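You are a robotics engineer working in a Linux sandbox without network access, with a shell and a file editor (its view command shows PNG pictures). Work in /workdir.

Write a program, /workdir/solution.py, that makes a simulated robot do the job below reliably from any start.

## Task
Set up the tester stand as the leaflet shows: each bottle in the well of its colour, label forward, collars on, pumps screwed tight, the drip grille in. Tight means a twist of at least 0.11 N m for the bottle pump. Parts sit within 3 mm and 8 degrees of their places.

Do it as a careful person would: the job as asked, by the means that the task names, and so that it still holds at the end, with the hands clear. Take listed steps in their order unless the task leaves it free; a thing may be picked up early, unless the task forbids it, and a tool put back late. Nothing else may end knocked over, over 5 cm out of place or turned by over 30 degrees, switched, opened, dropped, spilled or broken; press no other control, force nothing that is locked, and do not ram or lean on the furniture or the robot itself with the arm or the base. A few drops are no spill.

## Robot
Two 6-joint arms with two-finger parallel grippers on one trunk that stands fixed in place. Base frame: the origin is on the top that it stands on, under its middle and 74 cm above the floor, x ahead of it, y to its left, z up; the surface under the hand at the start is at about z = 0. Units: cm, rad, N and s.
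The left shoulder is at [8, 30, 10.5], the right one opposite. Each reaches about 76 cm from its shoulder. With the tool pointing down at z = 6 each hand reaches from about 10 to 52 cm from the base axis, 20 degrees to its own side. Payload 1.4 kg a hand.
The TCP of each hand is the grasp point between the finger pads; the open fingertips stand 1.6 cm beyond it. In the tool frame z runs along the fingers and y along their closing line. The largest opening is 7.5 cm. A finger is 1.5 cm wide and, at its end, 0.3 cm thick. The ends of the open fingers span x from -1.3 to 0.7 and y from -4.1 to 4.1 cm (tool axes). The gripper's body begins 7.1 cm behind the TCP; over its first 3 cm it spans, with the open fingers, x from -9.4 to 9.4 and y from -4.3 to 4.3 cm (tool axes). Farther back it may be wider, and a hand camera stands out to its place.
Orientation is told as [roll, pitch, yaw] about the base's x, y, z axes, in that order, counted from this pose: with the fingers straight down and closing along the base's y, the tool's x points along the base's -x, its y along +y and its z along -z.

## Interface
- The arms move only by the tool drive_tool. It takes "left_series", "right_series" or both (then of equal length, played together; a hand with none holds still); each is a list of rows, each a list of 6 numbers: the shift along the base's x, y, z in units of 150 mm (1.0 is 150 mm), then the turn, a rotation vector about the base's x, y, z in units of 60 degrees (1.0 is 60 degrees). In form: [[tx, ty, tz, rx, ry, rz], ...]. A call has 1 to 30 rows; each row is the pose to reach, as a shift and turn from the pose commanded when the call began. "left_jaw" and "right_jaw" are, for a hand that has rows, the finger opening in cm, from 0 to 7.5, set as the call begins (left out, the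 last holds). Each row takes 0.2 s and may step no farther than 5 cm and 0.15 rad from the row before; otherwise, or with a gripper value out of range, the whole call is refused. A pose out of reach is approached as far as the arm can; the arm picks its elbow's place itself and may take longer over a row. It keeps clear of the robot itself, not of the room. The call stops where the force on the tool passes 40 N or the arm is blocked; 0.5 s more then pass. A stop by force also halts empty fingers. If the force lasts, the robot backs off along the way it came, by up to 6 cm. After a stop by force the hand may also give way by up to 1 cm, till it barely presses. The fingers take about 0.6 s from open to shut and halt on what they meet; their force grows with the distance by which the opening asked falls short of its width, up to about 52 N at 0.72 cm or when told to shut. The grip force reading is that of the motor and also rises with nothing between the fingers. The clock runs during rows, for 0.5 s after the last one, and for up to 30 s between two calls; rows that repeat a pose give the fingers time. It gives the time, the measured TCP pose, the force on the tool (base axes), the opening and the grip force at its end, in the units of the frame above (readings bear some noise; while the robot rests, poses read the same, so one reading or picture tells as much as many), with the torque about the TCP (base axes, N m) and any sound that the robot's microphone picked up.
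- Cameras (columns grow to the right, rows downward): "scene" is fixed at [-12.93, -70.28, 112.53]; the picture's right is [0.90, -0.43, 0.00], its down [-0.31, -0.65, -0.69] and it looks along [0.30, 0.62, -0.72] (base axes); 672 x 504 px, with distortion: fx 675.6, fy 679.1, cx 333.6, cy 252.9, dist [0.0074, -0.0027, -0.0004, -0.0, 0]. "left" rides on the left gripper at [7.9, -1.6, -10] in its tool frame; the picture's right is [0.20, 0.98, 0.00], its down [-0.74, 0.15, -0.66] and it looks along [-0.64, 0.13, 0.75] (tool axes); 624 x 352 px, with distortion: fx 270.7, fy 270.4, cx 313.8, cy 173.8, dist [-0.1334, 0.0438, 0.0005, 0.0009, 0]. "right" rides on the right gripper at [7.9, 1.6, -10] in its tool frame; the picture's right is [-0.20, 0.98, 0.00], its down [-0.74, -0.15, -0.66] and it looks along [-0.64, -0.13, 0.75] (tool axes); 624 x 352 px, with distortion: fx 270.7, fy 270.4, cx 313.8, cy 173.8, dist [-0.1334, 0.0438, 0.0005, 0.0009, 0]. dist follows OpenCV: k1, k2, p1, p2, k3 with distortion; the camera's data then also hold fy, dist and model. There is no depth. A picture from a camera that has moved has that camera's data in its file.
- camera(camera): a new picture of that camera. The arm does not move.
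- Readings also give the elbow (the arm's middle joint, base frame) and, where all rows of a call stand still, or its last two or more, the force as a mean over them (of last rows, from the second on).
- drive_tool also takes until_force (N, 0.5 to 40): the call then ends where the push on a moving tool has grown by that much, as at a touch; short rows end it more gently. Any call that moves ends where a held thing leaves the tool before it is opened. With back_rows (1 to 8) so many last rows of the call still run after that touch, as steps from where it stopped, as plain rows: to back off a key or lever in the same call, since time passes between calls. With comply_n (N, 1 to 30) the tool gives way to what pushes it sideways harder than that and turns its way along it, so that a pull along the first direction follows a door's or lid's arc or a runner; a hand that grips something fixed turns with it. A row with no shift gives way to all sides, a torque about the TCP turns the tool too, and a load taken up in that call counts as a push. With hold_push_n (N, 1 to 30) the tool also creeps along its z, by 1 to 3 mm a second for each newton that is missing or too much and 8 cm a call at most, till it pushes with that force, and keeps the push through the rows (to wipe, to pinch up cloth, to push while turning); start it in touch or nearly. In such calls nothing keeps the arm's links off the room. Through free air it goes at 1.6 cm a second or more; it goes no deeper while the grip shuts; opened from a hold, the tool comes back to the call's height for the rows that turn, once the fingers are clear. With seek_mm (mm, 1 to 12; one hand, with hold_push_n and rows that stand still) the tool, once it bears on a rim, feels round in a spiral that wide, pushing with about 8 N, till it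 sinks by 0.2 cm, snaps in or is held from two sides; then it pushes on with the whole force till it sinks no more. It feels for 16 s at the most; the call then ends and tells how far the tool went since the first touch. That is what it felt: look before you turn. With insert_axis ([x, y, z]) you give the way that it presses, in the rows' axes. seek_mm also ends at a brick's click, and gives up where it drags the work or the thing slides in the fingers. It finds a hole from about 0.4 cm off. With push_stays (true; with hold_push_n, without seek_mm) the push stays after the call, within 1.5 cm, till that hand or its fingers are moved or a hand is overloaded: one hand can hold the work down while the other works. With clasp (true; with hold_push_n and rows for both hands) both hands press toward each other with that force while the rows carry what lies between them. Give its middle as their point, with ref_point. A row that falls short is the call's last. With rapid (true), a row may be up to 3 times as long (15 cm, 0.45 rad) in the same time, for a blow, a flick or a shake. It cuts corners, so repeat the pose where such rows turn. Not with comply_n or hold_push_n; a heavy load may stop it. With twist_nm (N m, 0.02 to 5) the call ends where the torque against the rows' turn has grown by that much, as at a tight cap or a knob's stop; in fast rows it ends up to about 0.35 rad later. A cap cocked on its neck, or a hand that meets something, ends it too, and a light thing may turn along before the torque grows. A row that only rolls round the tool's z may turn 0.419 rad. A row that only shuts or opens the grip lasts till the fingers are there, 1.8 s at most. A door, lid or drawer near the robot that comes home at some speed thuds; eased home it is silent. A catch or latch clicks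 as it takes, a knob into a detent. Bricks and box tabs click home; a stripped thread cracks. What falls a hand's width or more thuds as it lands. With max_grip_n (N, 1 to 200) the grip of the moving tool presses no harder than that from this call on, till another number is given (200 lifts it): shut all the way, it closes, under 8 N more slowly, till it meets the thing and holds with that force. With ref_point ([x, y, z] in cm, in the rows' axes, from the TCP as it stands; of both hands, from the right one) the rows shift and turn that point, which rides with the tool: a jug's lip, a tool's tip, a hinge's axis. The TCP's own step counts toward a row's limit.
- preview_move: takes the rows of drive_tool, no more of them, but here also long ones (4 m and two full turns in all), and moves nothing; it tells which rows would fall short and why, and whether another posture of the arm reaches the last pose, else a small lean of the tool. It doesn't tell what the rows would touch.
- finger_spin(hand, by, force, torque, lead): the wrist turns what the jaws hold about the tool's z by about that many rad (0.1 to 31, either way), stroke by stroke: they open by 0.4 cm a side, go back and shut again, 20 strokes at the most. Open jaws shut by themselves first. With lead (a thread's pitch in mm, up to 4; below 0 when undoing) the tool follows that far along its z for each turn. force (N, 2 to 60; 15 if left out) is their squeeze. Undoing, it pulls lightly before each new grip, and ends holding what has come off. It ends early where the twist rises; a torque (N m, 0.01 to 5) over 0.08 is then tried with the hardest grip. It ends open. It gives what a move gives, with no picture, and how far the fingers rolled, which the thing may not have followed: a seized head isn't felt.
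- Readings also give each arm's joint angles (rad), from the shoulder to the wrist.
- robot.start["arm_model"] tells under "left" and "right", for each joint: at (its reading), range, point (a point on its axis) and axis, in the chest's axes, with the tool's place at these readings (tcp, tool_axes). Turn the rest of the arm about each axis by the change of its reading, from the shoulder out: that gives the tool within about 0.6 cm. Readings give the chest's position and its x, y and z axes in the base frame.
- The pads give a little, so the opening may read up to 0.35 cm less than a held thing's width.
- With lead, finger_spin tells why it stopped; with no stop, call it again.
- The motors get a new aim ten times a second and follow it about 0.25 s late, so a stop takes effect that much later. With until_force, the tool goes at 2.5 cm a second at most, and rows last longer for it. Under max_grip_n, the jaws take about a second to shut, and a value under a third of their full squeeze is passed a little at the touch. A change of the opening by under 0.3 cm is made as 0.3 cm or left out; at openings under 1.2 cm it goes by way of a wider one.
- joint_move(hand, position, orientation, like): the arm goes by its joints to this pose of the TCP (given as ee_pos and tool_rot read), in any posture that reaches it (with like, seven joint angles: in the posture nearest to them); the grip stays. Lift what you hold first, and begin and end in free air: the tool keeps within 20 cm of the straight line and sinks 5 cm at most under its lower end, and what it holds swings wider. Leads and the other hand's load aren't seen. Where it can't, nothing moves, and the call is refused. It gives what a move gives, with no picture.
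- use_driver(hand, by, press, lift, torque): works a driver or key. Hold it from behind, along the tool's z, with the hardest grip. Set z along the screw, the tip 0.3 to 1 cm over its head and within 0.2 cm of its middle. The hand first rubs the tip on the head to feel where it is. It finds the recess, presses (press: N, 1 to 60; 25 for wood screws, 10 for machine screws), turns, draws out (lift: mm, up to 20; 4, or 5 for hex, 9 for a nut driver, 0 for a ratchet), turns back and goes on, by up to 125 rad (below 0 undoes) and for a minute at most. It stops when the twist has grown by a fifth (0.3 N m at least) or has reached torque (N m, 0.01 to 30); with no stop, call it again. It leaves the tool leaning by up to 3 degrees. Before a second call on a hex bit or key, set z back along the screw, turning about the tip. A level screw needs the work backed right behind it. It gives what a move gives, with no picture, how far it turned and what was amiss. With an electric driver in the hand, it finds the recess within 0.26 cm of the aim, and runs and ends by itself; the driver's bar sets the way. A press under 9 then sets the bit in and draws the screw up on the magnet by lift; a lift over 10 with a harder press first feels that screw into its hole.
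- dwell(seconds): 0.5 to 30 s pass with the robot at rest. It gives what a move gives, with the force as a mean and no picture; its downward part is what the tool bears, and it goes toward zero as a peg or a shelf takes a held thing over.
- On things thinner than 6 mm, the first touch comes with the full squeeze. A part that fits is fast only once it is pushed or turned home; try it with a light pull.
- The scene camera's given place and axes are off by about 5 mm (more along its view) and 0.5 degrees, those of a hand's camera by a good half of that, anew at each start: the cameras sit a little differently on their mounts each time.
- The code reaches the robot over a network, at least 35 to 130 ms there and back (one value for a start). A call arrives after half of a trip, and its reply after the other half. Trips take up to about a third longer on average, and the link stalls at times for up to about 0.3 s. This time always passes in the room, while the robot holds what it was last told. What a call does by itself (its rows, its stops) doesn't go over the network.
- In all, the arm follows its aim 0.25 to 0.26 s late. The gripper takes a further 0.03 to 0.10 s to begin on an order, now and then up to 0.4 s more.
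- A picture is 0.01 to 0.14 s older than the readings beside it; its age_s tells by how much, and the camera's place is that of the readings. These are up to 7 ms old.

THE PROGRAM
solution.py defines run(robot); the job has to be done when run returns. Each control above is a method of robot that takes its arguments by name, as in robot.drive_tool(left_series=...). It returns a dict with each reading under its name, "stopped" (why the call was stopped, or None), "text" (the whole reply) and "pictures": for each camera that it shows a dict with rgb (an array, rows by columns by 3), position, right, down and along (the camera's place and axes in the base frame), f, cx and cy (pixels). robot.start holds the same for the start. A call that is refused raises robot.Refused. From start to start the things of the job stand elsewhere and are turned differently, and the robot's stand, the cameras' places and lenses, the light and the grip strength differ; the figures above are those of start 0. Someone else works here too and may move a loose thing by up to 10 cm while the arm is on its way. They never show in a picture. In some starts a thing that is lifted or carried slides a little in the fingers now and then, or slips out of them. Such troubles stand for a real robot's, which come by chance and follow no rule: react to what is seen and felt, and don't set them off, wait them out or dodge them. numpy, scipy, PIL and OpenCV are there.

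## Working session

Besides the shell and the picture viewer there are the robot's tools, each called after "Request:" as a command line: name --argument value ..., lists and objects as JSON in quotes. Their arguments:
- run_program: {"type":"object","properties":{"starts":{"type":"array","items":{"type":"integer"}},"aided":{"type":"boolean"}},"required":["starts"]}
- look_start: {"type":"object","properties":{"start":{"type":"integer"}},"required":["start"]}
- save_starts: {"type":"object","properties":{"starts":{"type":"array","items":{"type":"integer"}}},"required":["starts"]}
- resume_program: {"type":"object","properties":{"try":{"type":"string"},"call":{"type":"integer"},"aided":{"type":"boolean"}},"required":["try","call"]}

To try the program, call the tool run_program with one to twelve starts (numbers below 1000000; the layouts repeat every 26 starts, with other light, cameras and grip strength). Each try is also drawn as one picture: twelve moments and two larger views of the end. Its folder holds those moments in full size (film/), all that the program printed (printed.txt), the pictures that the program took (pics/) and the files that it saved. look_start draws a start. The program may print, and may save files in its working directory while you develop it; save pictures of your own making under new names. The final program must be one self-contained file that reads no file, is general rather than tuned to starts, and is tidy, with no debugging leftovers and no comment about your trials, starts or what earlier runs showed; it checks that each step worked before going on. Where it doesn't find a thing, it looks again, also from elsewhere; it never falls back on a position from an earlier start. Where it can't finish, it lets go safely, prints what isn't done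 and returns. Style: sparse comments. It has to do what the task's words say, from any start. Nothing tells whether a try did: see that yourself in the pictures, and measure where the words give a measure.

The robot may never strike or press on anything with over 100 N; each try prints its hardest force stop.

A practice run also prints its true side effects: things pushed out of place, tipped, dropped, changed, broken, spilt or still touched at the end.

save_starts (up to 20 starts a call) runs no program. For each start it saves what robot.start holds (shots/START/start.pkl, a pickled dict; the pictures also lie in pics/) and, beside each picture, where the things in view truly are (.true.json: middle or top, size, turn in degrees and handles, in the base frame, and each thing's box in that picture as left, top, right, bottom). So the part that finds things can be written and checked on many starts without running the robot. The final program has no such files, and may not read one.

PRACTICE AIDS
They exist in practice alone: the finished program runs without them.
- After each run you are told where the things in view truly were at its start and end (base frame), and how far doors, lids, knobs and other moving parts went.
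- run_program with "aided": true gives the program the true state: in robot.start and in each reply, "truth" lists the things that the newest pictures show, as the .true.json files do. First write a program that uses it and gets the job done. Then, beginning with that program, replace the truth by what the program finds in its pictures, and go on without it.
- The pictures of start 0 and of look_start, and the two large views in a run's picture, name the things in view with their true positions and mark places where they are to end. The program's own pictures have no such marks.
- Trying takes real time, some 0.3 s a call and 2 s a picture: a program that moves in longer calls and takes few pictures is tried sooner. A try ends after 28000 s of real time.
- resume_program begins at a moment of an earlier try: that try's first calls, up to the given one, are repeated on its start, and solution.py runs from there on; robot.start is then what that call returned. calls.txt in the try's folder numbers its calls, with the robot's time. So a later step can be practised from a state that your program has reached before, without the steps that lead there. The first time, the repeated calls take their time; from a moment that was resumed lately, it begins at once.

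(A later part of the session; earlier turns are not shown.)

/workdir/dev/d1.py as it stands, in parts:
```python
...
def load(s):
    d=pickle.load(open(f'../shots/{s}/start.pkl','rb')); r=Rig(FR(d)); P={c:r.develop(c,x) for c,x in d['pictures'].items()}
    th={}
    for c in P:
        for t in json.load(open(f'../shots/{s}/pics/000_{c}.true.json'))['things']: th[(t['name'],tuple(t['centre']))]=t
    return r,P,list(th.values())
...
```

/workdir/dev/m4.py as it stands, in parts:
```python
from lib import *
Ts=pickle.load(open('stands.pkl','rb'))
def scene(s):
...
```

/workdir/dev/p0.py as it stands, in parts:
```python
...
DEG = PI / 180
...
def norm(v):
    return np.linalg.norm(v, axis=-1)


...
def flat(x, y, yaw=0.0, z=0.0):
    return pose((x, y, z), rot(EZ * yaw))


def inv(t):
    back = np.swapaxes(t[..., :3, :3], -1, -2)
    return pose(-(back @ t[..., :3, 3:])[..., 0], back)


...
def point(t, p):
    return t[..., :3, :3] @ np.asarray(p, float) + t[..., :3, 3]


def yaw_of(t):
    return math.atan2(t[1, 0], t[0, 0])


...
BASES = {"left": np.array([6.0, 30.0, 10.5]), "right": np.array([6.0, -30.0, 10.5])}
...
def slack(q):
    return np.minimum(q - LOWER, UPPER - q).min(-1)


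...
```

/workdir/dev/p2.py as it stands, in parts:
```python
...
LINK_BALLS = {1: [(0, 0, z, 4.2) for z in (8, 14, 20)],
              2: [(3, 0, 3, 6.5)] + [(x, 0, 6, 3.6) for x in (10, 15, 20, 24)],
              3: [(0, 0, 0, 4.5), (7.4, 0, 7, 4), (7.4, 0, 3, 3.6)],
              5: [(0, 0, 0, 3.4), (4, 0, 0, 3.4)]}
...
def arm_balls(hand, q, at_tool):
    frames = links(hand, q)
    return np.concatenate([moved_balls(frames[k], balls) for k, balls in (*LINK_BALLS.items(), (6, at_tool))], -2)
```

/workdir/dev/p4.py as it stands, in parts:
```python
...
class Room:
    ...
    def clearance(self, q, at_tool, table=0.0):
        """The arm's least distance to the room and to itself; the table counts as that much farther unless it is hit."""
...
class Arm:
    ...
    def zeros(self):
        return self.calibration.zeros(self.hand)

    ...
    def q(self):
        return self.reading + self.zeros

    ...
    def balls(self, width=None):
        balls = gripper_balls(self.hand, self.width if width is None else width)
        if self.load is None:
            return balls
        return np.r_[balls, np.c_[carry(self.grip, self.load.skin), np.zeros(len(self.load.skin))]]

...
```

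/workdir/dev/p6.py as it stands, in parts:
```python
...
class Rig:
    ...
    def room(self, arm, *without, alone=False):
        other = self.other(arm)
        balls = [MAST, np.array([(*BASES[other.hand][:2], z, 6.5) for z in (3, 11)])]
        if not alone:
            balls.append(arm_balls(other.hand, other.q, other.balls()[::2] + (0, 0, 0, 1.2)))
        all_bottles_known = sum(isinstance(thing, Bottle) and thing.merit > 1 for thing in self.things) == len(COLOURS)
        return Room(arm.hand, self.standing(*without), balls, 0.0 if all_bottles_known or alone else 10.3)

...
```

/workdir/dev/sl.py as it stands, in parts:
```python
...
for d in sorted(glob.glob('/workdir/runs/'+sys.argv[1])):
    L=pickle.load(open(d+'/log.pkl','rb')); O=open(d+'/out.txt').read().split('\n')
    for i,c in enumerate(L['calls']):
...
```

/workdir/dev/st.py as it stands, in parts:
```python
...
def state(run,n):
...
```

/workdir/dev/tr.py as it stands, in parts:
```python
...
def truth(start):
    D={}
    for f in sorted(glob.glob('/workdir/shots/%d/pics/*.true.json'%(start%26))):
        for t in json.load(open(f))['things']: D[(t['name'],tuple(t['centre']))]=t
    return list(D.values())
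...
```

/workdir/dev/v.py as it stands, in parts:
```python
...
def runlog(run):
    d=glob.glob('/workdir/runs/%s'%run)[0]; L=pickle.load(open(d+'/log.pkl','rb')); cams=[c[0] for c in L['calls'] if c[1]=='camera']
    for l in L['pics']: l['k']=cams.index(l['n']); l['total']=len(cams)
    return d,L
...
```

View /tmp/a.png

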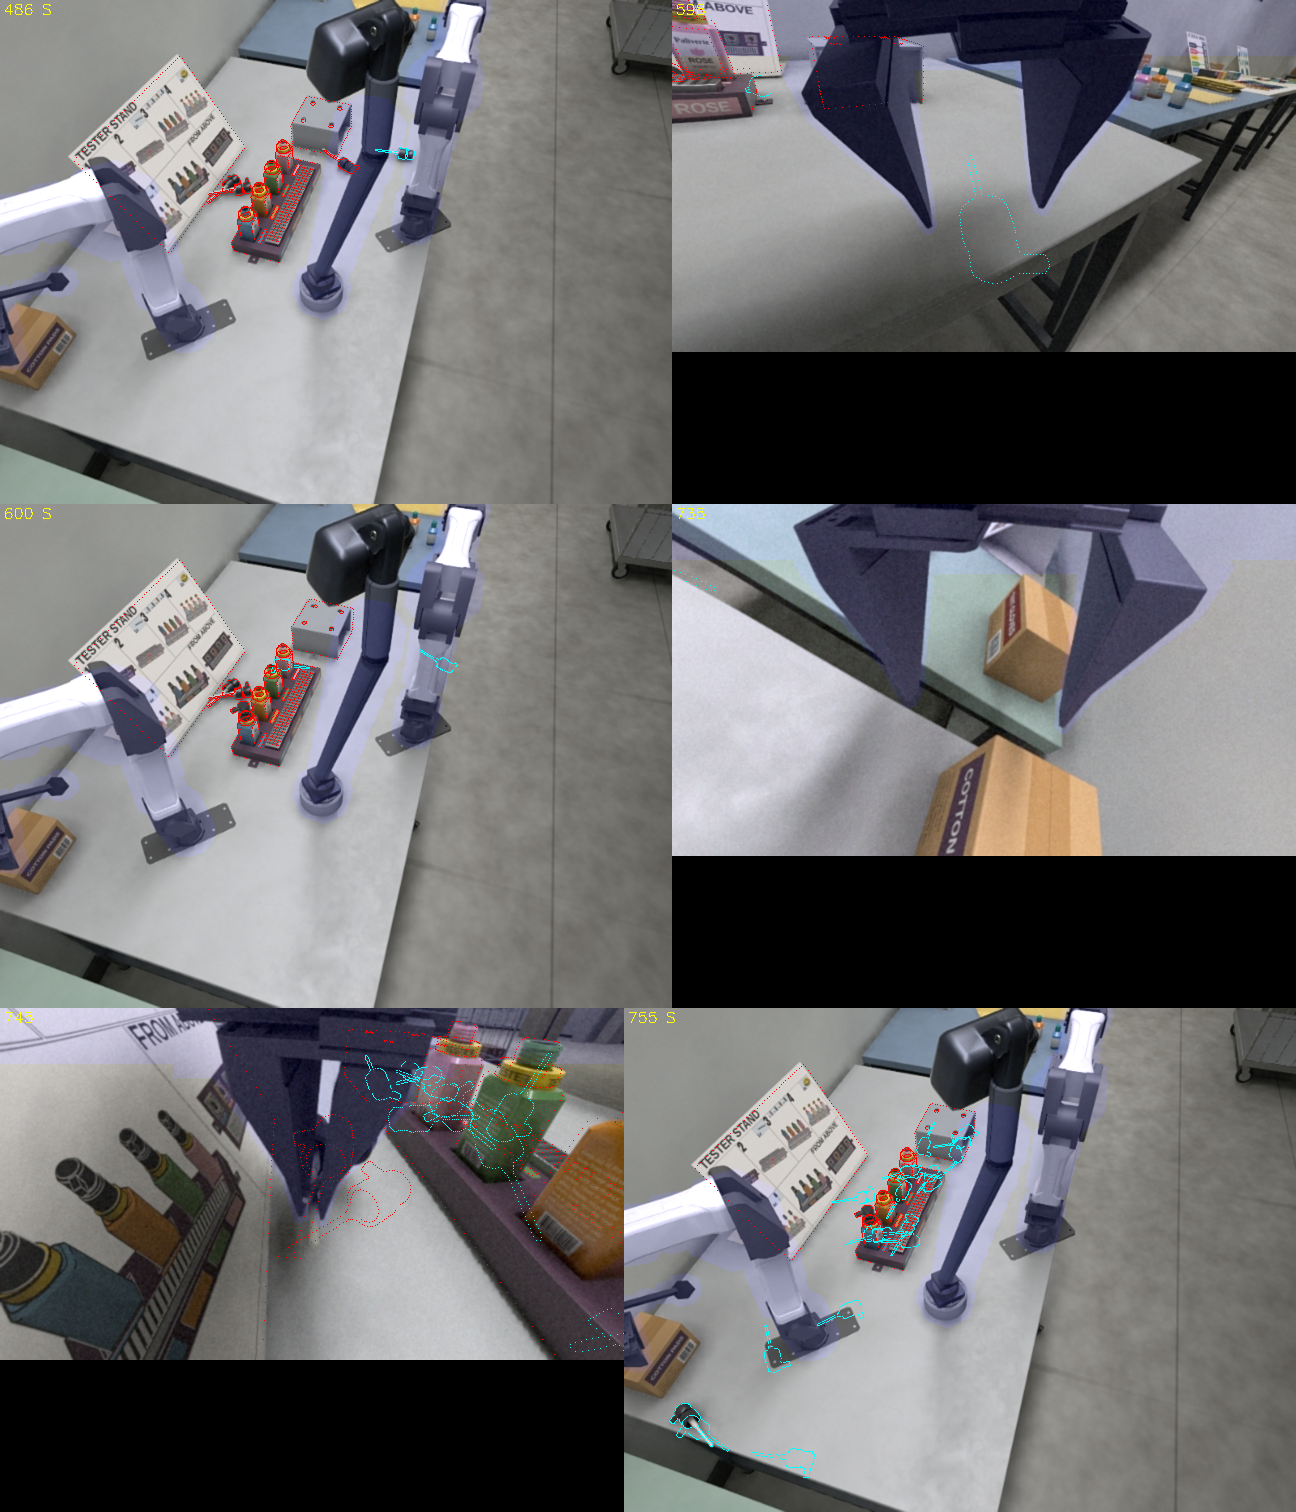

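```bash
cd /workdir/dev; cat lib.py | head -60; python - <<'E'
from lib import *
import json
for s in range(26):
    T={}
    for f in glob.glob('/workdir/shots/%d/pics/*.true.json'%s):
        j=json.load(open(f)); j=j if isinstance(j,list) else j.get('things',j)
        for t in j: T[t['name']+str(np.round(t.get('centre',t.get('top'))))]=t
    st=[t for t in T.values() if 'stand' in t['name']][0]
    S=flat(*st['centre'][:2],st['yaw']*DEG)
    out=[]
    for t in T.values():
        if not any(k in t['name'] for k in('pump','collar','bottle','grille','stand','rack','leaflet')):
            c=np.array(t.get('centre',t.get('top'))); p=point(inv(S),c)
            if abs(c[2])<15: out.append('%s%s r%.0f %s'%(t['name'][:12],tuple(map(int,p.round())),min(norm(c[:2]-b[:2]) for b in BASES.values()),np.round(t['size']).astype(int).tolist()))
    print(s,'O',point(inv(S),np.zeros(3)).round()[:2],st['yaw'],out)
E
```

```text
from u import *
import glob,time
for _f in sorted(glob.glob('/workdir/dev/p[0-9a-c].py')): exec(compile(open(_f).read(),_f,'exec'))
def rd(o,h): return pose(o[h+'_ee_pos'],Rotation.from_euler('xyz',o[h+'_tool_rot']).as_matrix()@TOOL_DOWN)
def overlay(pic,draw,T,im=None,k=1,box=(0,0),col=(255,0,0)):
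    e=Edges(pic,inv(pic.pose)@T); draw(e)
    for _,P,_,_ in e.parts:
        for p in e.pixels(P): cv2.circle(im,(int(round((p[0]-box[0])*k)),int(round((p[1]-box[1])*k))),1 if k>2.5 else 0,col,-1)
    return im
def crop(pic,P,r,k,items=(),gain=1.3,flip=True):
    c=pic.project([P])[0].round().astype(int); box=(c[0]-r,c[1]-r,c[0]+r,c[1]+r); im=zoom(pic.raw,box,k,0,gain)
    for d,T in items: overlay(pic,d,T,im,k,box)
    return im[::-1,::-1].copy() if flip and pic.raw.shape[0]==352 else im
def tile(L,n): return vcat([hcat(L[i:i+n]) for i in range(0,len(L),n)])
def unpack(d):
    p=Picture.__new__(Picture); p.__dict__.update(d); p.masks={}; return p
def shapefit(make,p0,insts,spread,steps=None,iters=4):
    """insts: list of [T, pics]"""
    K=list(p0); x=np.array([p0[k] for k in K],float)
    for it in range(iters):
        H=np.eye(len(K))/.3**2; g=np.zeros(len(K)); Q=[]
        for I in insts:
            draw=make(dict(zip(K,x))); f=Fit(draw,I[0],I[1],spread,(4,3,2,2) if it else (8,5,3,2)); I[0]=f.pose; Q.append(f.quality)
            Hn=np.zeros((len(K)+6,)*2); gn=np.zeros(len(K)+6)
            for pic in I[1]:
                def pts(xx,T):
                    e=Edges(pic,inv(pic.pose)@T); make(dict(zip(K,xx)))(e); return e
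                e=pts(x,I[0]); F=e.search(3)
                if not F: continue
                P,N,U,w=F; uv=e.pixels(P); r=np.sum((uv-U)*N,1); J=[]
                for k in range(len(K)):
                    e2=pts(x+.02*np.eye(len(K))[k],I[0]); P2=np.concatenate([a[1] for a in e2.parts]); N2=np.concatenate([a[2] for a in e2.parts]); u2=e2.pixels(P2)
                    j=(norm(P[:,None]-P2)+(N@N2.T<.9)*9).argmin(1); J.append(np.clip(np.sum((u2[j]-uv)*unit(N+N2[j]),1)/.02,-30,30)*(norm(P-P2[j])<.3))
                for k in range(6): J.append(np.sum((pic.project(carry(displaced(I[0],1e-3*np.eye(6)[k]),P))-uv)*N,1)/1e-3)
                J=np.array(J).T; W=w/(1+(r/.8)**2); Hn+=J.T@(J*W[:,None]); gn+=J.T@(W*r)
            n=len(K); Hn[n:,n:]+=np.diag(np.array(spread,float)**-2); A=Hn[:n,n:]@np.linalg.inv(Hn[n:,n:]); H+=Hn[:n,:n]-A@Hn[n:,:n]; g+=gn[:n]-A@gn[n:]
        x=x-np.linalg.solve(H,g)
    print({k:round(float(v),3) for k,v in zip(K,x)},'sd',np.sqrt(np.diag(np.linalg.inv(H))),'q',np.round(Q,2))
    return dict(zip(K,x))
def near_pics(P,c,n,h):
    L=[p for p in P if p.camera==h and p.shows(p.project(c+grid([-2,2],[-2,2],[0]))).all()]
    return sorted(L,key=lambda p:norm(p.pose[:3,3]-c))[:n]Traceback (most recent call last):
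  File "<stdin>", line 8, in <module>
IndexError: list index out of range
```

```bash
cd /workdir/dev; cat tr.py | head -30; ls ../shots/3 ../shots/3/pics; python - <<'E'
from st import *
d,L=runlog('019_start3')
T={}
for l in L['pics'][:60]:
    for t in l['truth'] or []: T.setdefault(t['name'],t)
for t in T.values(): print({k:v for k,v in t.items() if k in('name','centre','size','yaw','top')})
E
```

```text
from lib import *
def truth(start):
    D={}
    for f in sorted(glob.glob('/workdir/shots/%d/pics/*.true.json'%(start%26))):
        for t in json.load(open(f))['things']: D[(t['name'],tuple(t['centre']))]=t
    return list(D.values())
KN={'Bottle':'tester bottle','Collar':'collar','Pump':'pump','Grille':'grille','Stand':'stand','Leaflet':'leaflet','Rack':'rack'}
def compare(things,start):
    T=truth(start)
    for k,c,P,sure in things:
        C=[t for t in T if KN.get(k,'zz') in t['name']]
        if not C: continue
        t=min(C,key=lambda t:norm(np.array(t['centre'][:2])-P[:2,3]))
        if k=='Pump': ctr=point(P,(.73,0,-1.45)); print(k,sure,(ctr-t['centre']).round(1),'tilt %.0f/%d'%(angle_between(P[:3,2],EZ)/DEG,t['tilt']))
        else: print(k,c,sure,(P[:2,3]-t['centre'][:2]).round(2),'z %.2f'%(P[2,3]-t['foot_top_z'][0]),'yaw %.1f'%(wrap(yaw_of(P)-t['yaw']*DEG)/DEG) if k!='Collar' else '')
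if __name__=='__main__':
    import sys
    d=pickle.load(open(glob.glob('/workdir/runs/%s/s0.pkl'%sys.argv[1])[0],'rb'))
    compare([(k,v['colour'],v['pose'],v['sure']) for k,v in d['things']],int(sys.argv[2]))
../shots/3:
pics
start.pkl

../shots/3/pics:
000_left.json
000_left.png
000_left.true.json
000_right.json
000_right.png
000_right.true.json
000_scene.json
000_scene.png
000_scene.true.json
{'name': 'blue tester bottle', 'centre': [12.8, 16.7, 5.7], 'size': [4.6, 3.6, 11.4], 'yaw': -115.0}
{'name': 'tester collar', 'centre': [9.2, 9.6, 0.5], 'size': [3.6, 3.4, 1.0], 'yaw': -22.0}
{'name': 'orange tester bottle', 'centre': [32.2, 12.6, 5.7], 'size': [4.6, 3.6, 11.4], 'yaw': 130.0}
{'name': 'green tester bottle', 'centre': [8.4, -4.2, 5.7], 'size': [4.6, 3.6, 11.4], 'yaw': -100.0}
{'name': 'pink tester bottle', 'centre': [24.2, 23.5, 5.7], 'size': [4.6, 3.6, 11.4], 'yaw': 126.0}
{'name': 'drip grille', 'centre': [-13.0, 18.4, 0.7], 'size': [28.0, 3.6, 1.4], 'yaw': -31.0}
{'name': 'bottle pump', 'centre': [33.4, -35.4, 1.5], 'size': [3.1, 4.6, 11.4], 'yaw': -131.0}
{'name': 'sealed cotton pads carton', 'centre': [14.8, 60.1, 4.5], 'size': [13.0, 10.0, 9.0], 'yaw': -44.0}
{'name': 'leaflet', 'centre': [49.7, 19.0, 13.3], 'size': [42.0, 19.3, 26.5], 'yaw': -49.0}
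{'name': 'sealed tint gloves carton', 'centre': [-4.9, 79.9, 4.5], 'size': [13.0, 10.0, 9.0], 'yaw': -37.0}
{'name': 'small mirror', 'centre': [-29.9, 73.1, 4.7], 'size': [5.8, 4.1, 9.4], 'yaw': -65.0}
```

```bash
cd /workdir/dev; python - <<'E'
from tr import *
from st import runlog
S0=pickle.load(open('stands.pkl','rb'))
print(type(S0), (list(S0.items())[0] if isinstance(S0,dict) else S0[0]))
for s in range(26):
    T=truth(s)
    for d in glob.glob('/workdir/runs/01[89]_start%d'%s):
        L=pickle.load(open(d+'/log.pkl','rb')); D={}
        for l in L['pics'][:60]:
            for t in l['truth'] or []: D.setdefault(t['name'],t)
        T+=[t for t in D.values() if t['name'] not in [u['name'] for u in T]]
    S=S0[s]; out=[]
    for t in T:
        if not any(k in t['name'] for k in('pump','collar','bottle','grille','rack','leaflet')):
            c=np.array(t['centre']); p=point(inv(S),c)
            if abs(c[2])<15: out.append('%s%s r%.0f'%(t['name'].replace('sealed ','')[:6],tuple(map(int,p.round()))[:2],min(norm(c[:2]-b[:2]) for b in BASES.values())))
    P=np.array([point(inv(S),np.array(t['centre'])) for t in T if any(k in t['name'] for k in('pump','collar','bottle','grille'))])
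    print(s,'O',point(inv(S),np.zeros(3)).round()[:2],int(yaw_of(S)/DEG),'parts',P.min(0)[:2].round(),P.max(0)[:2].round(),' '.join(out))
E
```

```text
<class 'dict'> (0, array([[-0.002,  1.   , -0.001, 34.231],
       [-1.   , -0.002, -0.001, 24.193],
       [-0.001,  0.001,  1.   ,  0.182],
       [ 0.   ,  0.   ,  0.   ,  1.   ]]))
0 O [ 24. -34.] -90 parts [-41. -29.] [33. 13.] detang(95, -17) r42 gift t(99, -3) r52 bath f(100, -25) r46 sunscr(105, -17) r52
1 O [ 22. -34.] -90 parts [-39. -18.] [27. 14.] detang(93, -16) r42 gift t(97, -2) r52 bath f(98, -24) r46 sunscr(103, -16) r52 cotton(-55, 34) r78
2 O [-28. -34.] -90 parts [-48. -18.] [41. 20.] cotton(-55, 34) r62 tint g(-83, 34) r67 small (-96, 11) r55 groove(-106, 13) r63
3 O [-22. -20.] -44 parts [-44. -22.] [28. 16.] cotton(-53, 33) r31 tint g(-81, 34) r51 small (-94, 11) r56
4 O [-20. -34.] -90 parts [-37. -19.] [46. 12.] cotton(-47, 34) r62 tint g(-75, 34) r67 small (-88, 11) r55 groove(-98, 13) r63
5 O [ 14. -34.] -90 parts [-35. -21.] [30. 20.] detang(94, -16) r52 gift t(98, -2) r61 bath f(99, -24) r56 cotton(-54, 34) r72 small (-94, 11) r87
6 O [ 36. -20.] -135 parts [-39. -31.] [18. 15.] gift t(96, -3) r44 cotton(-56, 33) r97
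7 O [ 40. -19.] -135 parts [-34. -22.] [22. 14.] cotton(-52, 34) r97 gift t(100, -2) r44
8 O [ -8. -35.] -89 parts [-40. -23.] [32. 23.] cotton(-55, 33) r64 detang(93, -18) r71 tint g(-83, 34) r77 small (-95, 11) r70
9 O [-18. -34.] -89 parts [-50. -16.] [29. 14.] cotton(-55, 34) r62 small (-96, 12) r62
10 O [  9. -32.] -89 parts [-44. -18.] [30. 19.] cotton(-53, 31) r65 detang(94, -20) r56 bath f(99, -28) r61 sunscr(104, -20) r66 tint g(-81, 32) r83
11 O [ -7. -30.] -89 parts [-42. -32.] [20. 21.] cotton(-54, 33) r59 tint g(-82, 33) r73
12 O [-19. -34.] -90 parts [-56. -21.] [33. 13.] cotton(-62, 34) r63 small (-103, 11) r66
13 O [-43. -18.] -44 parts [-45. -24.] [12. 21.] cotton(-54, 35) r28 tint g(-82, 35) r36 small (-95, 12) r36 groove(-106, 14) r46
14 O [-24. -34.] -90 parts [-47. -29.] [36. 18.] cotton(-61, 34) r62 small (-101, 12) r62
15 O [-17. -34.] -90 parts [-39. -23.] [27. 22.] cotton(-55, 34) r62
16 O [ 32. -22.] -132 parts [-51. -26.] [21. 27.] 
17 O [-28. -33.] -90 parts [-38. -26.] [35. 14.] cotton(-55, 35) r62 tint g(-83, 35) r67
18 O [ 24. -34.] -90 parts [-40. -18.] [45. 17.] 
19 O [-11. -35.] -90 parts [-36. -21.] [26. 25.] cotton(-58, 33) r64
20 O [ 14. -32.] -89 parts [-44. -18.] [28. 17.] 
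21 O [ -7. -34.] -90 parts [-36. -25.] [26. 15.] cotton(-55, 34) r64
22 O [-23. -34.] -89 parts [-45. -17.] [13. 21.] cotton(-55, 35) r62 tint g(-83, 35) r69 small (-95, 12) r58
23 O [  4. -35.] -90 parts [-42. -21.] [27. 15.] cotton(-54, 33) r68
24 O [ 23. -34.] -89 parts [-50. -24.] [45. 12.] 
25 O [ 24. -34.] -90 parts [-39. -22.] [46. 21.] 
```

```bash
cd /workdir/dev; python st.py 019_start3 648; python st.py 019_start8 636; grep -n "PICK\|PUT\|TROUBLE\|doubt" ../runs/019_start8/out.txt | awk -F'#' '$2+0>400 && $2+0<720' | cut -c1-130;  python v.py 019_start8 1.0 3 640 646 648 652 700
```

```text
pump at [ 2.4 13.   1.3] axis [ 0.56 -0.82 -0.07] spout [0.82 0.55 0.17] 62 grips
  left 32 reachable; 0 free
    lean -78 open 4.1 [-0.15  3.25  2.44] [(np.float64(-0.15), 'pump'), (np.float64(0.44), 'green bottle')]
    lean -90 open 4.1 [-0.3   2.72  2.06] [(np.float64(-0.3), 'pump'), (np.float64(0.8), 'collar')]
    lean -78 open 4.1 [-0.43  2.46  2.06] [(np.float64(-0.43), 'pump'), (np.float64(0.77), 'leaflet')]
  right 18 reachable; 0 free
    lean -64 open 5.4 [-0.92 -0.23 -0.71] [(np.float64(-0.82), 'pump'), (np.float64(-0.48), 'pink bottle')]
    lean -64 open 4.1 [-0.92 -0.23 -0.71] [(np.float64(-0.48), 'pink bottle'), (np.float64(-0.32), 'pump')]
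    lean -78 open 4.1 [-1.28  1.46  0.29] [(np.float64(-0.84), 'green bottle'), (np.float64(-0.41), 'pump')]
  -> None 2.1s
pump at [ 3.  16.3  1.1] axis [ 0.95 -0.32 -0.02] spout [ 0.3   0.91 -0.28] 84 grips
  left 16 reachable; 0 free
    lean 78 open 4.1 [-0.53  1.35  1.25] [(np.float64(-0.53), 'pump'), (np.float64(0.25), 'leaflet')]
    lean 78 open 4.1 [-0.59  1.94  0.93] [(np.float64(-0.59), 'pump'), (np.float64(0.19), 'leaflet')]
    lean 89 open 4.1 [-0.65  1.91  0.94] [(np.float64(-0.65), 'pump'), (np.float64(0.18), 'leaflet')]
  right 36 reachable; 0 free
    lean -78 open 4.1 [-0.56  0.91  0.5 ] [(np.float64(-0.56), 'pump'), (np.float64(0.46), 'leaflet')]
    lean 73 open 4.1 [-0.63  1.94  0.86] [(np.float64(-0.63), 'pump'), (np.float64(0.22), 'leaflet')]
    lean 64 open 4.1 [-0.67  1.3   0.59] [(np.float64(-0.67), 'pump'), (np.float64(0.33), 'leaflet')]
  -> None 2.4s
pump at [31.2  7.2  1.3] axis [-0.36 -0.92 -0.12] spout [ 0.69 -0.35  0.64] 44 grips
  left 0 reachable; 0 free
  right 36 reachable; 0 free
    lean -78 open 4.1 [-0.26  0.4  -0.26] [(np.float64(-0.26), 'rack'), (np.float64(4.0), 'blue bottle')]
    lean -78 open 4.1 [-0.4   0.14 -0.23] [(np.float64(-0.26), 'rack'), (np.float64(4.0), 'blue bottle')]
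    lean -78 open 5.4 [-0.5   0.15 -0.5 ] [(np.float64(-0.5), 'rack'), (np.float64(4.0), 'blue bottle')]
  -> None 1.7s
105:#427 PICK pump right cost 8.7 lean 82 open 4.1 FINAL [ 34. -27.   2.] t 725
108:#439 PUT pump right cost 0.2 lean 81 open 5.4 FINAL t 744
123:#542 PICK pump right cost 8.7 lean -78 open 5.4 FINAL [ 27. -24.   2.] t 905
125:#551 PUT pump right cost 1.1 lean -79 open 5.4 FINAL t 923
140:#637 TROUBLE no pump can be taken 
141:#637 PICK pump right cost 23.7 lean -85 open 2.2 spot [ 50. -19.] [ 42. -38.   1.] t 1081
143:#640 TROUBLE the pump is not seen where it was 
144:#640 PICK pump right cost 25.9 lean -85 open 2.2 spot [ 50. -27.] [ 42. -38.   1.] t 1091
147:#648 PUT pump right cost 12.4 lean -82 open 2.8 spot [ 52. -17.] t 1099
149:#649 TROUBLE the right arm was stopped: stopped in row 8 (right hand): the held thing left the tool; the commanded pose is  
150:#649   doubt pump [ 32. -55.   2.]
155:#689 TROUBLE no pump can be taken 
156:#705   doubt pump [ 38. -24.   2.]
157:#705   doubt pump [ 30. -16.   4.]
158:#705   doubt pump [39.  4.  5.]
159:#705   doubt pump [ 30. -39.   1.]
160:#705   doubt pump [ 29. -43.   1.]
```

View /tmp/a.png

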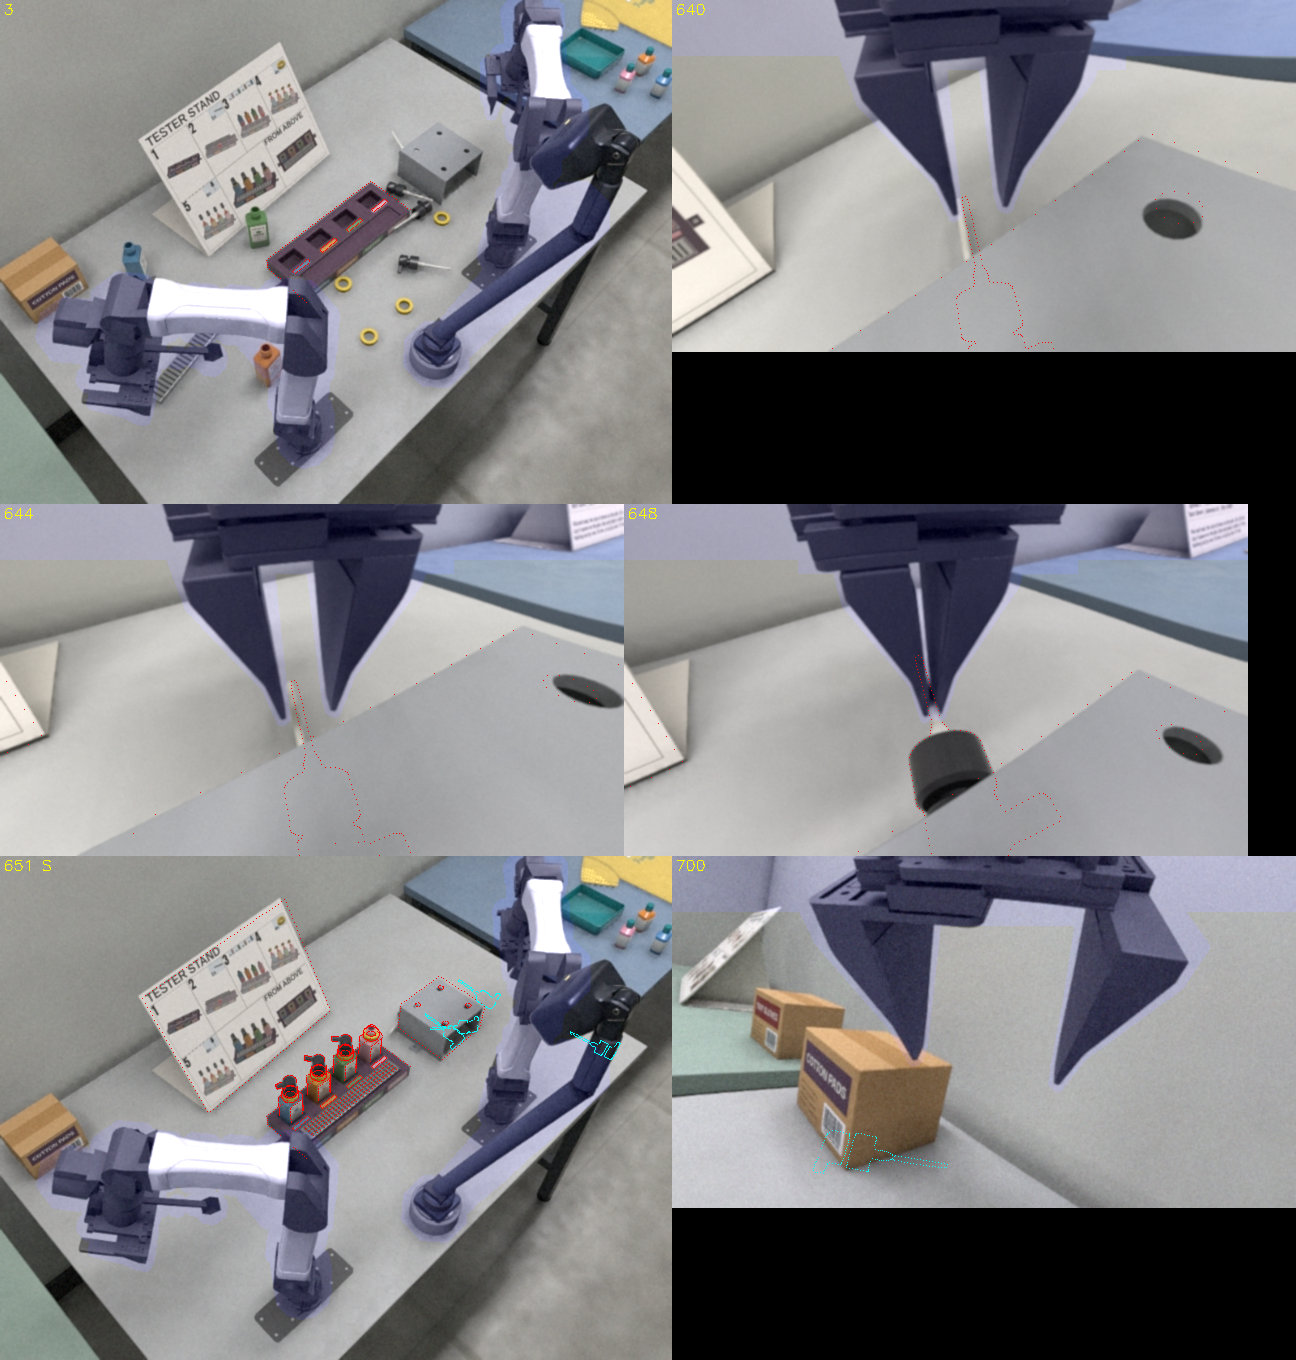

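```bash
cd /workdir/dev; grep -n "PICK\|TROUBLE\|doubt" ../runs/019_start8/out.txt | awk -F'#' '$2+0>170 && $2+0<330' | cut -c1-130; echo; grep -n "PICK\|TROUBLE\|doubt" ../runs/019_start7/out.txt | awk -F'#' '$2+0>170 && $2+0<460' | cut -c1-130;  python v.py 019_start8 1.0 182 302; cp /tmp/a.png /tmp/b.png
```

```text
40:#178 PICK collar left cost 4.5 lean 20 open 5.9 FINAL [25.  1.  0.] t 315
41:#182   doubt collar [25.  1.  0.]
43:#182 TROUBLE the collar is not seen where it was 
44:#186 PICK collar left cost 4.4 lean 20 open 5.9 FINAL [12. -4.  0.] t 334
51:#212 PICK collar right cost 4.7 lean 20 open 5.9 FINAL [12.  6. -0.] t 370
58:#250 PICK collar right cost 5.0 lean 20 open 5.9 FINAL [ 23. -28.   0.] t 417
65:#272 PICK collar right cost 6.8 lean 30 open 5.9 FINAL [25.  2.  0.] t 443
66:#276   doubt collar [25.  1.  0.]
68:#276 TROUBLE the collar is not seen where it was 
69:#280 PICK collar right cost 9.4 lean 20 open 5.9 FINAL [25.  1. -0.] t 458
70:#285   doubt collar [25.  1.  0.]
72:#285 TROUBLE the collar is not seen where it was 
73:#289 PICK collar right cost 10.6 lean 20 open 5.9 FINAL [25.  1.  0.] t 479
74:#293   doubt collar [25.  1.  0.]
76:#293 TROUBLE the collar is not seen where it was 
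77:#293   doubt collar [25.  1.  0.]
78:#297 PICK collar right cost 13.2 lean 30 open 5.9 FINAL [25.  1. -0.] t 494
79:#302   doubt collar [25.  1.  0.]
81:#302 TROUBLE the collar is not seen where it was 
82:#306 PICK collar right cost 14.8 lean -20 open 5.9 FINAL [25.  1.  0.] t 514

40:#182 PICK collar left cost 4.9 lean 20 open 5.9 FINAL [14. 18. -0.] t 308
41:#186   doubt pump [25. 13.  2.]
42:#194   doubt collar [14. 18.  0.]
44:#194 TROUBLE the fingers closed to 0.0 cm on the collar 
45:#198 PICK collar left cost 5.3 lean 30 open 5.9 FINAL [59. 33. -0.] t 338
58:#258 PICK collar left cost 5.7 lean 30 open 5.9 FINAL [57. 11. -0.] t 402
65:#278 PICK collar left cost 6.9 lean 20 open 5.9 FINAL [14. 18.  0.] t 431
66:#290   doubt collar [14. 18.  0.]
68:#290 TROUBLE the fingers closed to 0.0 cm on the collar 
69:#294 PICK collar left cost 8.9 lean 20 open 5.9 FINAL [14. 18.  0.] t 455
76:#331 PICK collar right cost 23.8 lean 10 open 5.9 spot [ 21. -18.] [28. -4.  0.] t 498
77:#334   doubt pump [25. 13.  2.]
79:#334 TROUBLE the collar is not seen where it was 
80:#334 PICK collar right cost 27.9 lean 10 open 4.6 spot [ 22. -20.] [28. -4.  0.] t 510
82:#336 TROUBLE the collar is not seen where it was 
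83:#336 PICK collar right cost 27.5 lean 10 open 4.6 spot [ 21. -15.] [28. -4.  0.] t 513
84:#348   doubt collar [28. -4.  0.]
86:#348 TROUBLE the fingers closed to 0.8 cm on the collar 
87:#350   doubt pump [ 36. -10.   1.]
88:#352   doubt pump [33. -2.  2.]
89:#352 PICK pump right cost 12.6 lean -90 open 4.1 spot [38. 23.] [24.  3.  2.] t 541
95:#374   doubt collar [27. -3.  0.]
97:#376 TROUBLE no collar can be taken 
98:#376 PICK collar left cost 20.5 lean 30 open 5.9 FINAL [27. -2.  0.] t 595
100:#382 TROUBLE the collar can't be taken as planned 
101:#382 PICK collar left cost 17.7 lean 30 open 5.9 FINAL [28. -3.  1.] t 611
103:#386 TROUBLE the collar can't be taken as planned 
104:#386 PICK collar left cost 20.8 lean 30 open 5.9 FINAL [27. -3.  1.] t 614
106:#388 TROUBLE the collar can't be taken as planned 
107:#388 PICK collar left cost 26.8 lean 40 open 4.6 FINAL [28. -3.  1.] t 616
108:#390   doubt pump [33. -3.  1.]
109:#390   doubt collar [28. -3.  1.]
111:#390 TROUBLE the collar is not seen where it was 
112:#394 PICK collar right cost 33.0 lean 10 open 5.9 spot [ 22. -14.] [27. -4.  0.] t 636
117:#409 PICK collar left cost 18.9 lean -30 open 5.9 FINAL [11.  8.  0.] t 665
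124:#433 PICK pump right cost 3.5 lean 73 open 5.4 FINAL [ 31. -26.   2.] t 703
```

View /tmp/b.png

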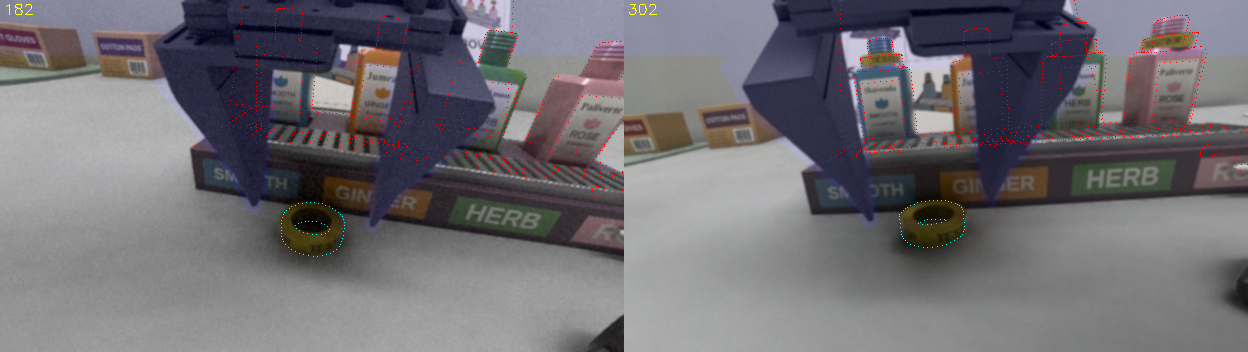

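```bash
cd /workdir/dev; python - <<'E'
from st import *
d,L=runlog('019_start7')
for c in L['calls']:
    if (184<c[0]<196 or 282<c[0]<291 or 298<c[0]<307) and c[1]=='drive_tool': print(c[0],c[2],c[3]['left_ee_pos'],c[3]['left_gripper_width'],c[3]['left_contact_force'])
for l in L['pics']:
    if l['n'] in range(184,196) or l['n'] in range(280,306):
        print(l['n'],l['stand'],[(t['centre'],t['tilt']) for t in l['truth'] or [] if 'collar' in t['name'] and norm(np.array(t['centre'][:2])-(14,18))<4],[T[:3,3].round(2) for k,c,T,s,_,m in l['things'] if k=='Collar' and norm(T[:2,3]-(14,18))<4], l['tool'] is not None and l['tool'][:3,3].round(2))
E
python v.py 019_start7 1.0 186 188 284 300 334 382
```

```text
185 {} [13.87, 19.01, 4.1] 5.85 [1.3, 0.4, 0.8]
187 {} [13.95, 18.88, 4.04] 5.85 [0.6, 0.6, 0.9]
188 {} [13.97, 18.85, 4.03] 5.85 [0.4, 0.5, 1.7]
189 {} [13.96, 18.85, 4.02] 5.85 [1.1, 0.8, 0.9]
190 {} [13.96, 18.85, 4.02] 5.85 [-0.1, 0.3, 1.5]
191 {} [13.95, 18.86, 4.01] 5.85 [-0.1, 0.4, 0.9]
192 {'max_grip_n': 45, 'left_jaw': 0.0} [13.87, 18.88, 3.96] 0.0 [1.3, 0.8, 1.2]
193 {'max_grip_n': 200, 'left_jaw': 5.9} [13.83, 18.86, 3.96] 5.85 [1.4, 0.1, 0.3]
194 {} [14.08, 20.23, 7.94] 5.85 [-1.8, -1.4, -1.1]
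195 {} [24.21, 47.29, 20.9] 5.85 [-1.8, -1.4, -1.6]
283 {} [13.26, 17.22, 2.96] 5.85 [-1.0, -0.2, 0.6]
284 {} [13.27, 17.2, 2.96] 5.85 [-1.1, 0.1, 2.0]
285 {} [13.27, 17.2, 2.95] 5.85 [-2.1, 0.2, 0.6]
286 {} [13.27, 17.21, 2.95] 5.85 [-1.5, -1.4, 0.6]
287 {} [13.27, 17.22, 2.94] 5.85 [-1.2, -1.1, 0.5]
288 {'max_grip_n': 45, 'left_jaw': 0.0} [13.42, 17.11, 2.89] 0.0 [-0.4, -1.1, 1.0]
289 {'max_grip_n': 200, 'left_jaw': 5.9} [13.4, 17.22, 2.9] 5.93 [0.1, -0.7, 1.2]
290 {} [12.09, 17.22, 6.86] 5.93 [0.5, 0.3, -0.4]
299 {} [12.87, 16.88, 2.11] 5.9 [-0.8, -1.1, 0.8]
300 {'max_grip_n': 45, 'left_jaw': 0.0} [12.9, 16.85, 2.1] 3.43 [-1.2, -0.6, 5.3]
301 {} [12.97, 16.83, 5.58] 3.43 [0.6, 0.5, -0.8]
303 {} [38.75, 8.85, 14.79] 3.43 [-2.5, 0.4, -2.3]
305 {} [38.56, 9.18, 15.24] 3.43 [1.6, -0.5, 1.0]
184 False [([14.0, 17.6, 0.5], 0)] [array([14.1 , 18.09,  0.03])] [15.15 20.11  5.92]
186 False [([14.0, 17.6, 0.5], 0)] [array([14.02, 18.01,  0.09])] [14.51 19.32  3.99]
280 False [([14.0, 17.6, 0.5], 0)] [array([14.03, 18.25,  0.14])] [12.12 17.95  6.14]
282 False [([14.0, 17.6, 0.5], 0)] [array([14.06, 18.29,  0.16])] [12.91 17.77  3.63]
292 True [([13.5, 17.1, 0.5], 0)] [array([14.06, 18.29,  0.16])] False
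294 True [([13.5, 17.1, 0.5], 0)] [array([13.69, 17.83,  0.13])] [16.69 12.37 17.09]
296 False [([13.5, 17.1, 0.5], 0)] [array([13.58, 17.73,  0.18])] [12.1  17.96  6.32]
298 False [([13.5, 17.1, 0.5], 0)] [array([13.57, 17.76,  0.19])] [12.65 17.7   3.73]
302 False [([13.5, 17.1, 4.0], 0)] [array([13.59, 17.74,  3.65])] [13.2  17.72  5.52]
304 True [] [] [39.38 10.14 14.6 ]
```

View /tmp/a.png

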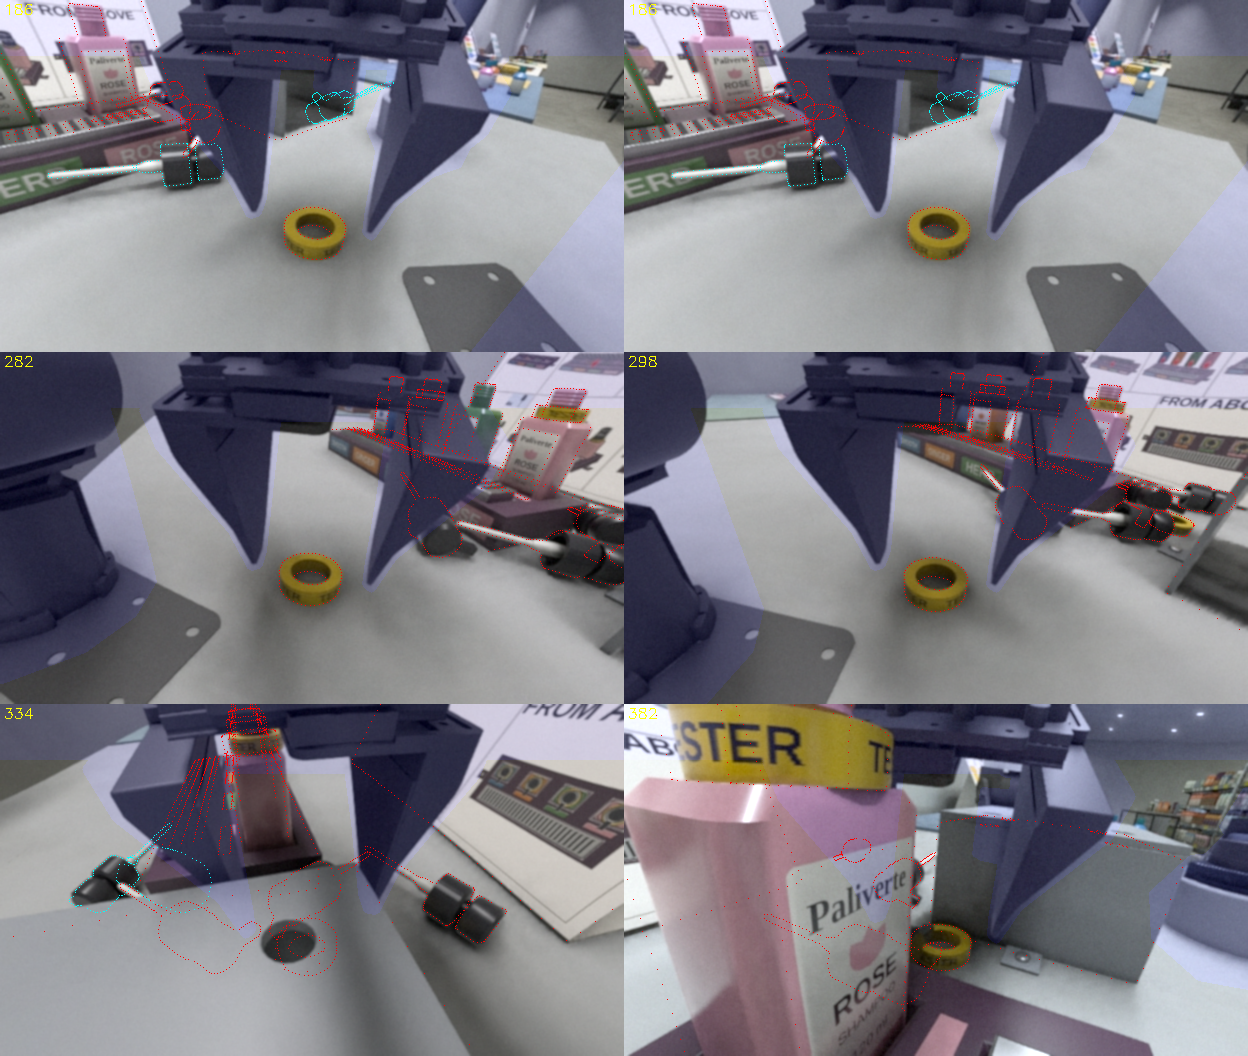

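```bash
cd /workdir/dev; python - <<'E'
from st import *
for run,n in (('019_start11',457),('019_start14',437),('019_start14',602)):
    d,L=runlog(run)
    for c in L['calls']:
        if n-3<c[0]<n+2 and c[1]=='drive_tool': print(c[0],c[2],c[3]['right_ee_pos'],c[3]['right_tool_rot'],c[3]['right_gripper_width'],c[3]['right_contact_force'],(c[3].get('stopped') or '')[20:220])
r,d,L,l=state('019_start7',190); a=r.arms['left']; B=arm_balls('left',a.q,a.balls())[sum(map(len,LINK_BALLS.values())):]
col=np.hypot(norm(B[:,:2]-BASES['left'][:2]),np.maximum(B[:,2]-12,0))-6.5-B[:,3]; print(col.min(),B[col.argmin()],col.argmin(),len(col),r.room(a).clearance(a.q[None],a.balls()),a.q)
r,d,L,l=state('019_start7',287); a=r.arms['left']; B=arm_balls('left',a.q,a.balls())[sum(map(len,LINK_BALLS.values())):]
col=np.hypot(norm(B[:,:2]-BASES['left'][:2]),np.maximum(B[:,2]-12,0))-6.5-B[:,3]; print(col.min(),B[col.argmin()],col.argmin(),r.room(a).clearance(a.q[None],a.balls()),a.q,slack(a.q))
E
grep -B6 -A8 "can't turn" ../runs/019_start7/out.txt | cut -c1-140 | head -40;  grep -B3 -A6 "can't turn" ../runs/019_start3/out.txt | cut -c1-140 | head -14
```

```text
455 {} [17.97, -59.51, 3.14] [-0.199, -0.124, 0.27] 3.01 [0.1, 0.8, 0.5] 
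456 {} [17.99, -59.63, 2.88] [-0.21, -0.125, 0.269] 3.01 [0.7, 2.4, 11.9] 
457 {'max_grip_n': 200, 'right_jaw': 5.41} [18.18, -60.08, 2.88] [-0.229, -0.124, 0.271] 4.28 [0.6, 1.0, 0.6] ght hand): the force on the tool passed its limit at 40 N (the readings are from after the stop); the commanded pose is now the measured one
458 {} [45.68, -24.01, 19.07] [-0.597, -0.021, 1.592] 4.28 [-2.0, -0.1, -0.2] 
435 {} [11.56, 9.46, 2.82] [-0.01, -0.129, 2.756] 2.97 [0.8, -0.2, 6.0] 
436 {} [11.6, 9.47, 2.68] [-0.021, -0.133, 2.761] 2.97 [-0.3, -1.1, 11.7] 
437 {'max_grip_n': 200, 'right_jaw': 5.37} [11.74, 9.79, 2.29] [-0.037, -0.131, 2.763] 5.08 [0.0, -1.3, 0.2] ght hand): the force on the tool passed its limit at 40 N (the readings are from after the stop); the commanded pose is now the measured one
438 {} [16.81, -11.53, 5.48] [-0.096, -0.064, 0.461] 4.65 [-1.5, 0.7, 0.3] 
600 {} [5.59, -63.96, 2.24] [-0.086, -0.05, -0.278] 3.01 [0.6, 0.5, 2.6] 
601 {} [5.55, -64.01, 2.15] [-0.089, -0.052, -0.276] 3.01 [1.6, 1.2, 11.3] 
602 {'max_grip_n': 200, 'right_jaw': 4.109999999999999} [5.57, -64.09, 2.07] [-0.094, -0.052, -0.276] 4.09 [0.2, 1.2, 4.4] ght hand): the force on the tool passed its limit at 40 N (the readings are from after the stop); the commanded pose is now the measured one
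603 {} [39.94, -26.77, 21.78] [-0.384, -0.34, 0.989] 4.09 [0.6, -0.8, -1.6] 
1.4007617963575871 [15.847 31.026 11.169  2.   ] 75 76 [1.401] [-0.796 -0.615  2.576  0.998 -0.304  0.989]
1.9896501591909506 [10.729 21.543  8.663  1.2  ] 59 [1.105] [-1.1   -0.519  2.571  1.027  0.322 -1.36 ] 0.48347888050679266
#482   hover (-0.07 0.15 -0.13|-0.2 -0.0 -0.0)  err (0.31 0.06 -0.71|-0.0 -0.0 0.0)
#483   sink -0.2 True (0.22 0.02 0.24|-0.4 -0.3 0.4) [-2.2, -0.3, 2.1]
#486   SEAT pump True (0.12 -0.08 0.16|-2.9 -2.4 -7.4)
#498   turn r -713 0.15 False wound 99 seen 87 TRUE [39.8, 8.8, 9.8] yaw 96.0 tilt 0
#507   turn r -614 0.15 False wound 136 seen 49 TRUE [39.8, 8.4, 9.8] yaw 56.0 tilt 0
#516   turn r -576 0.15 False wound 140 seen 46 TRUE [39.8, 8.3, 9.8] yaw 51.0 tilt 0
the right hand can't turn the pump
#516 TROUBLE the right hand can't turn the pump 
#526   turn l -573 0.15 False wound 238 seen -52 TRUE [38.6, 8.4, 9.7] yaw -53.0 tilt 0
#534   turn l -475 0.15 False wound 387 seen 159 TRUE [39.4, 9.4, 9.6] yaw 158.0 tilt 0
#542   turn l -326 0.15 False wound 536 seen 10 TRUE [39.3, 8.1, 9.5] yaw 8.0 tilt 0
#549   turn l -177 0.15 False wound 603 seen -57 TRUE [38.5, 8.4, 9.4] yaw -55.0 tilt 0
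#556   turn l -110 0.15 False wound 712 seen -166 TRUE [39.0, 9.5, 9.3] yaw -164.0 tilt 0
#563   turn l -52 0.25 True wound 717 seen -171 TRUE [39.1, 9.5, 9.3] yaw -173.0 tilt 0
#570   turn l -52 0.25 True wound 720 seen -174 TRUE [39.1, 9.5, 9.3] yaw -175.0 tilt 0
#571 PICK pump left cost 4.0 lean 73 open 5.4 FINAL [26. 13.  1.] t 904
#970   turn l -572 0.15 False wound 249 seen 175 TRUE [39.4, -8.3, 9.7] yaw -177.0 tilt 0
#977   turn l -464 0.15 False wound 276 seen 148 TRUE [39.8, -8.4, 9.7] yaw 153.0 tilt 0
#984   turn l -437 0.15 False wound 278 seen 146 TRUE [39.8, -8.4, 9.7] yaw 148.0 tilt 0
the left hand can't turn the pump
#984 TROUBLE the left hand can't turn the pump 
#998   turn r -435 0.15 False wound 422 seen 2 TRUE [39.5, -9.8, 9.6] yaw 4.0 tilt 0
#1006   turn r -291 0.15 False wound 570 seen -146 TRUE [39.0, -8.4, 9.5] yaw -146.0 tilt 0
#1013   turn r -143 0.15 False wound 712 seen 72 TRUE [40.1, -9.3, 9.3] yaw 72.0 tilt 0
#1021   turn r -52 0.25 True wound 731 seen 53 TRUE [40.1, -9.5, 9.3] yaw 55.0 tilt 0
#1031   turn r -52 0.25 True wound 731 seen 53 TRUE [40.1, -9.5, 9.3] yaw 54.0 tilt 0
#1032   doubt pump [18.  6.  8.]
```

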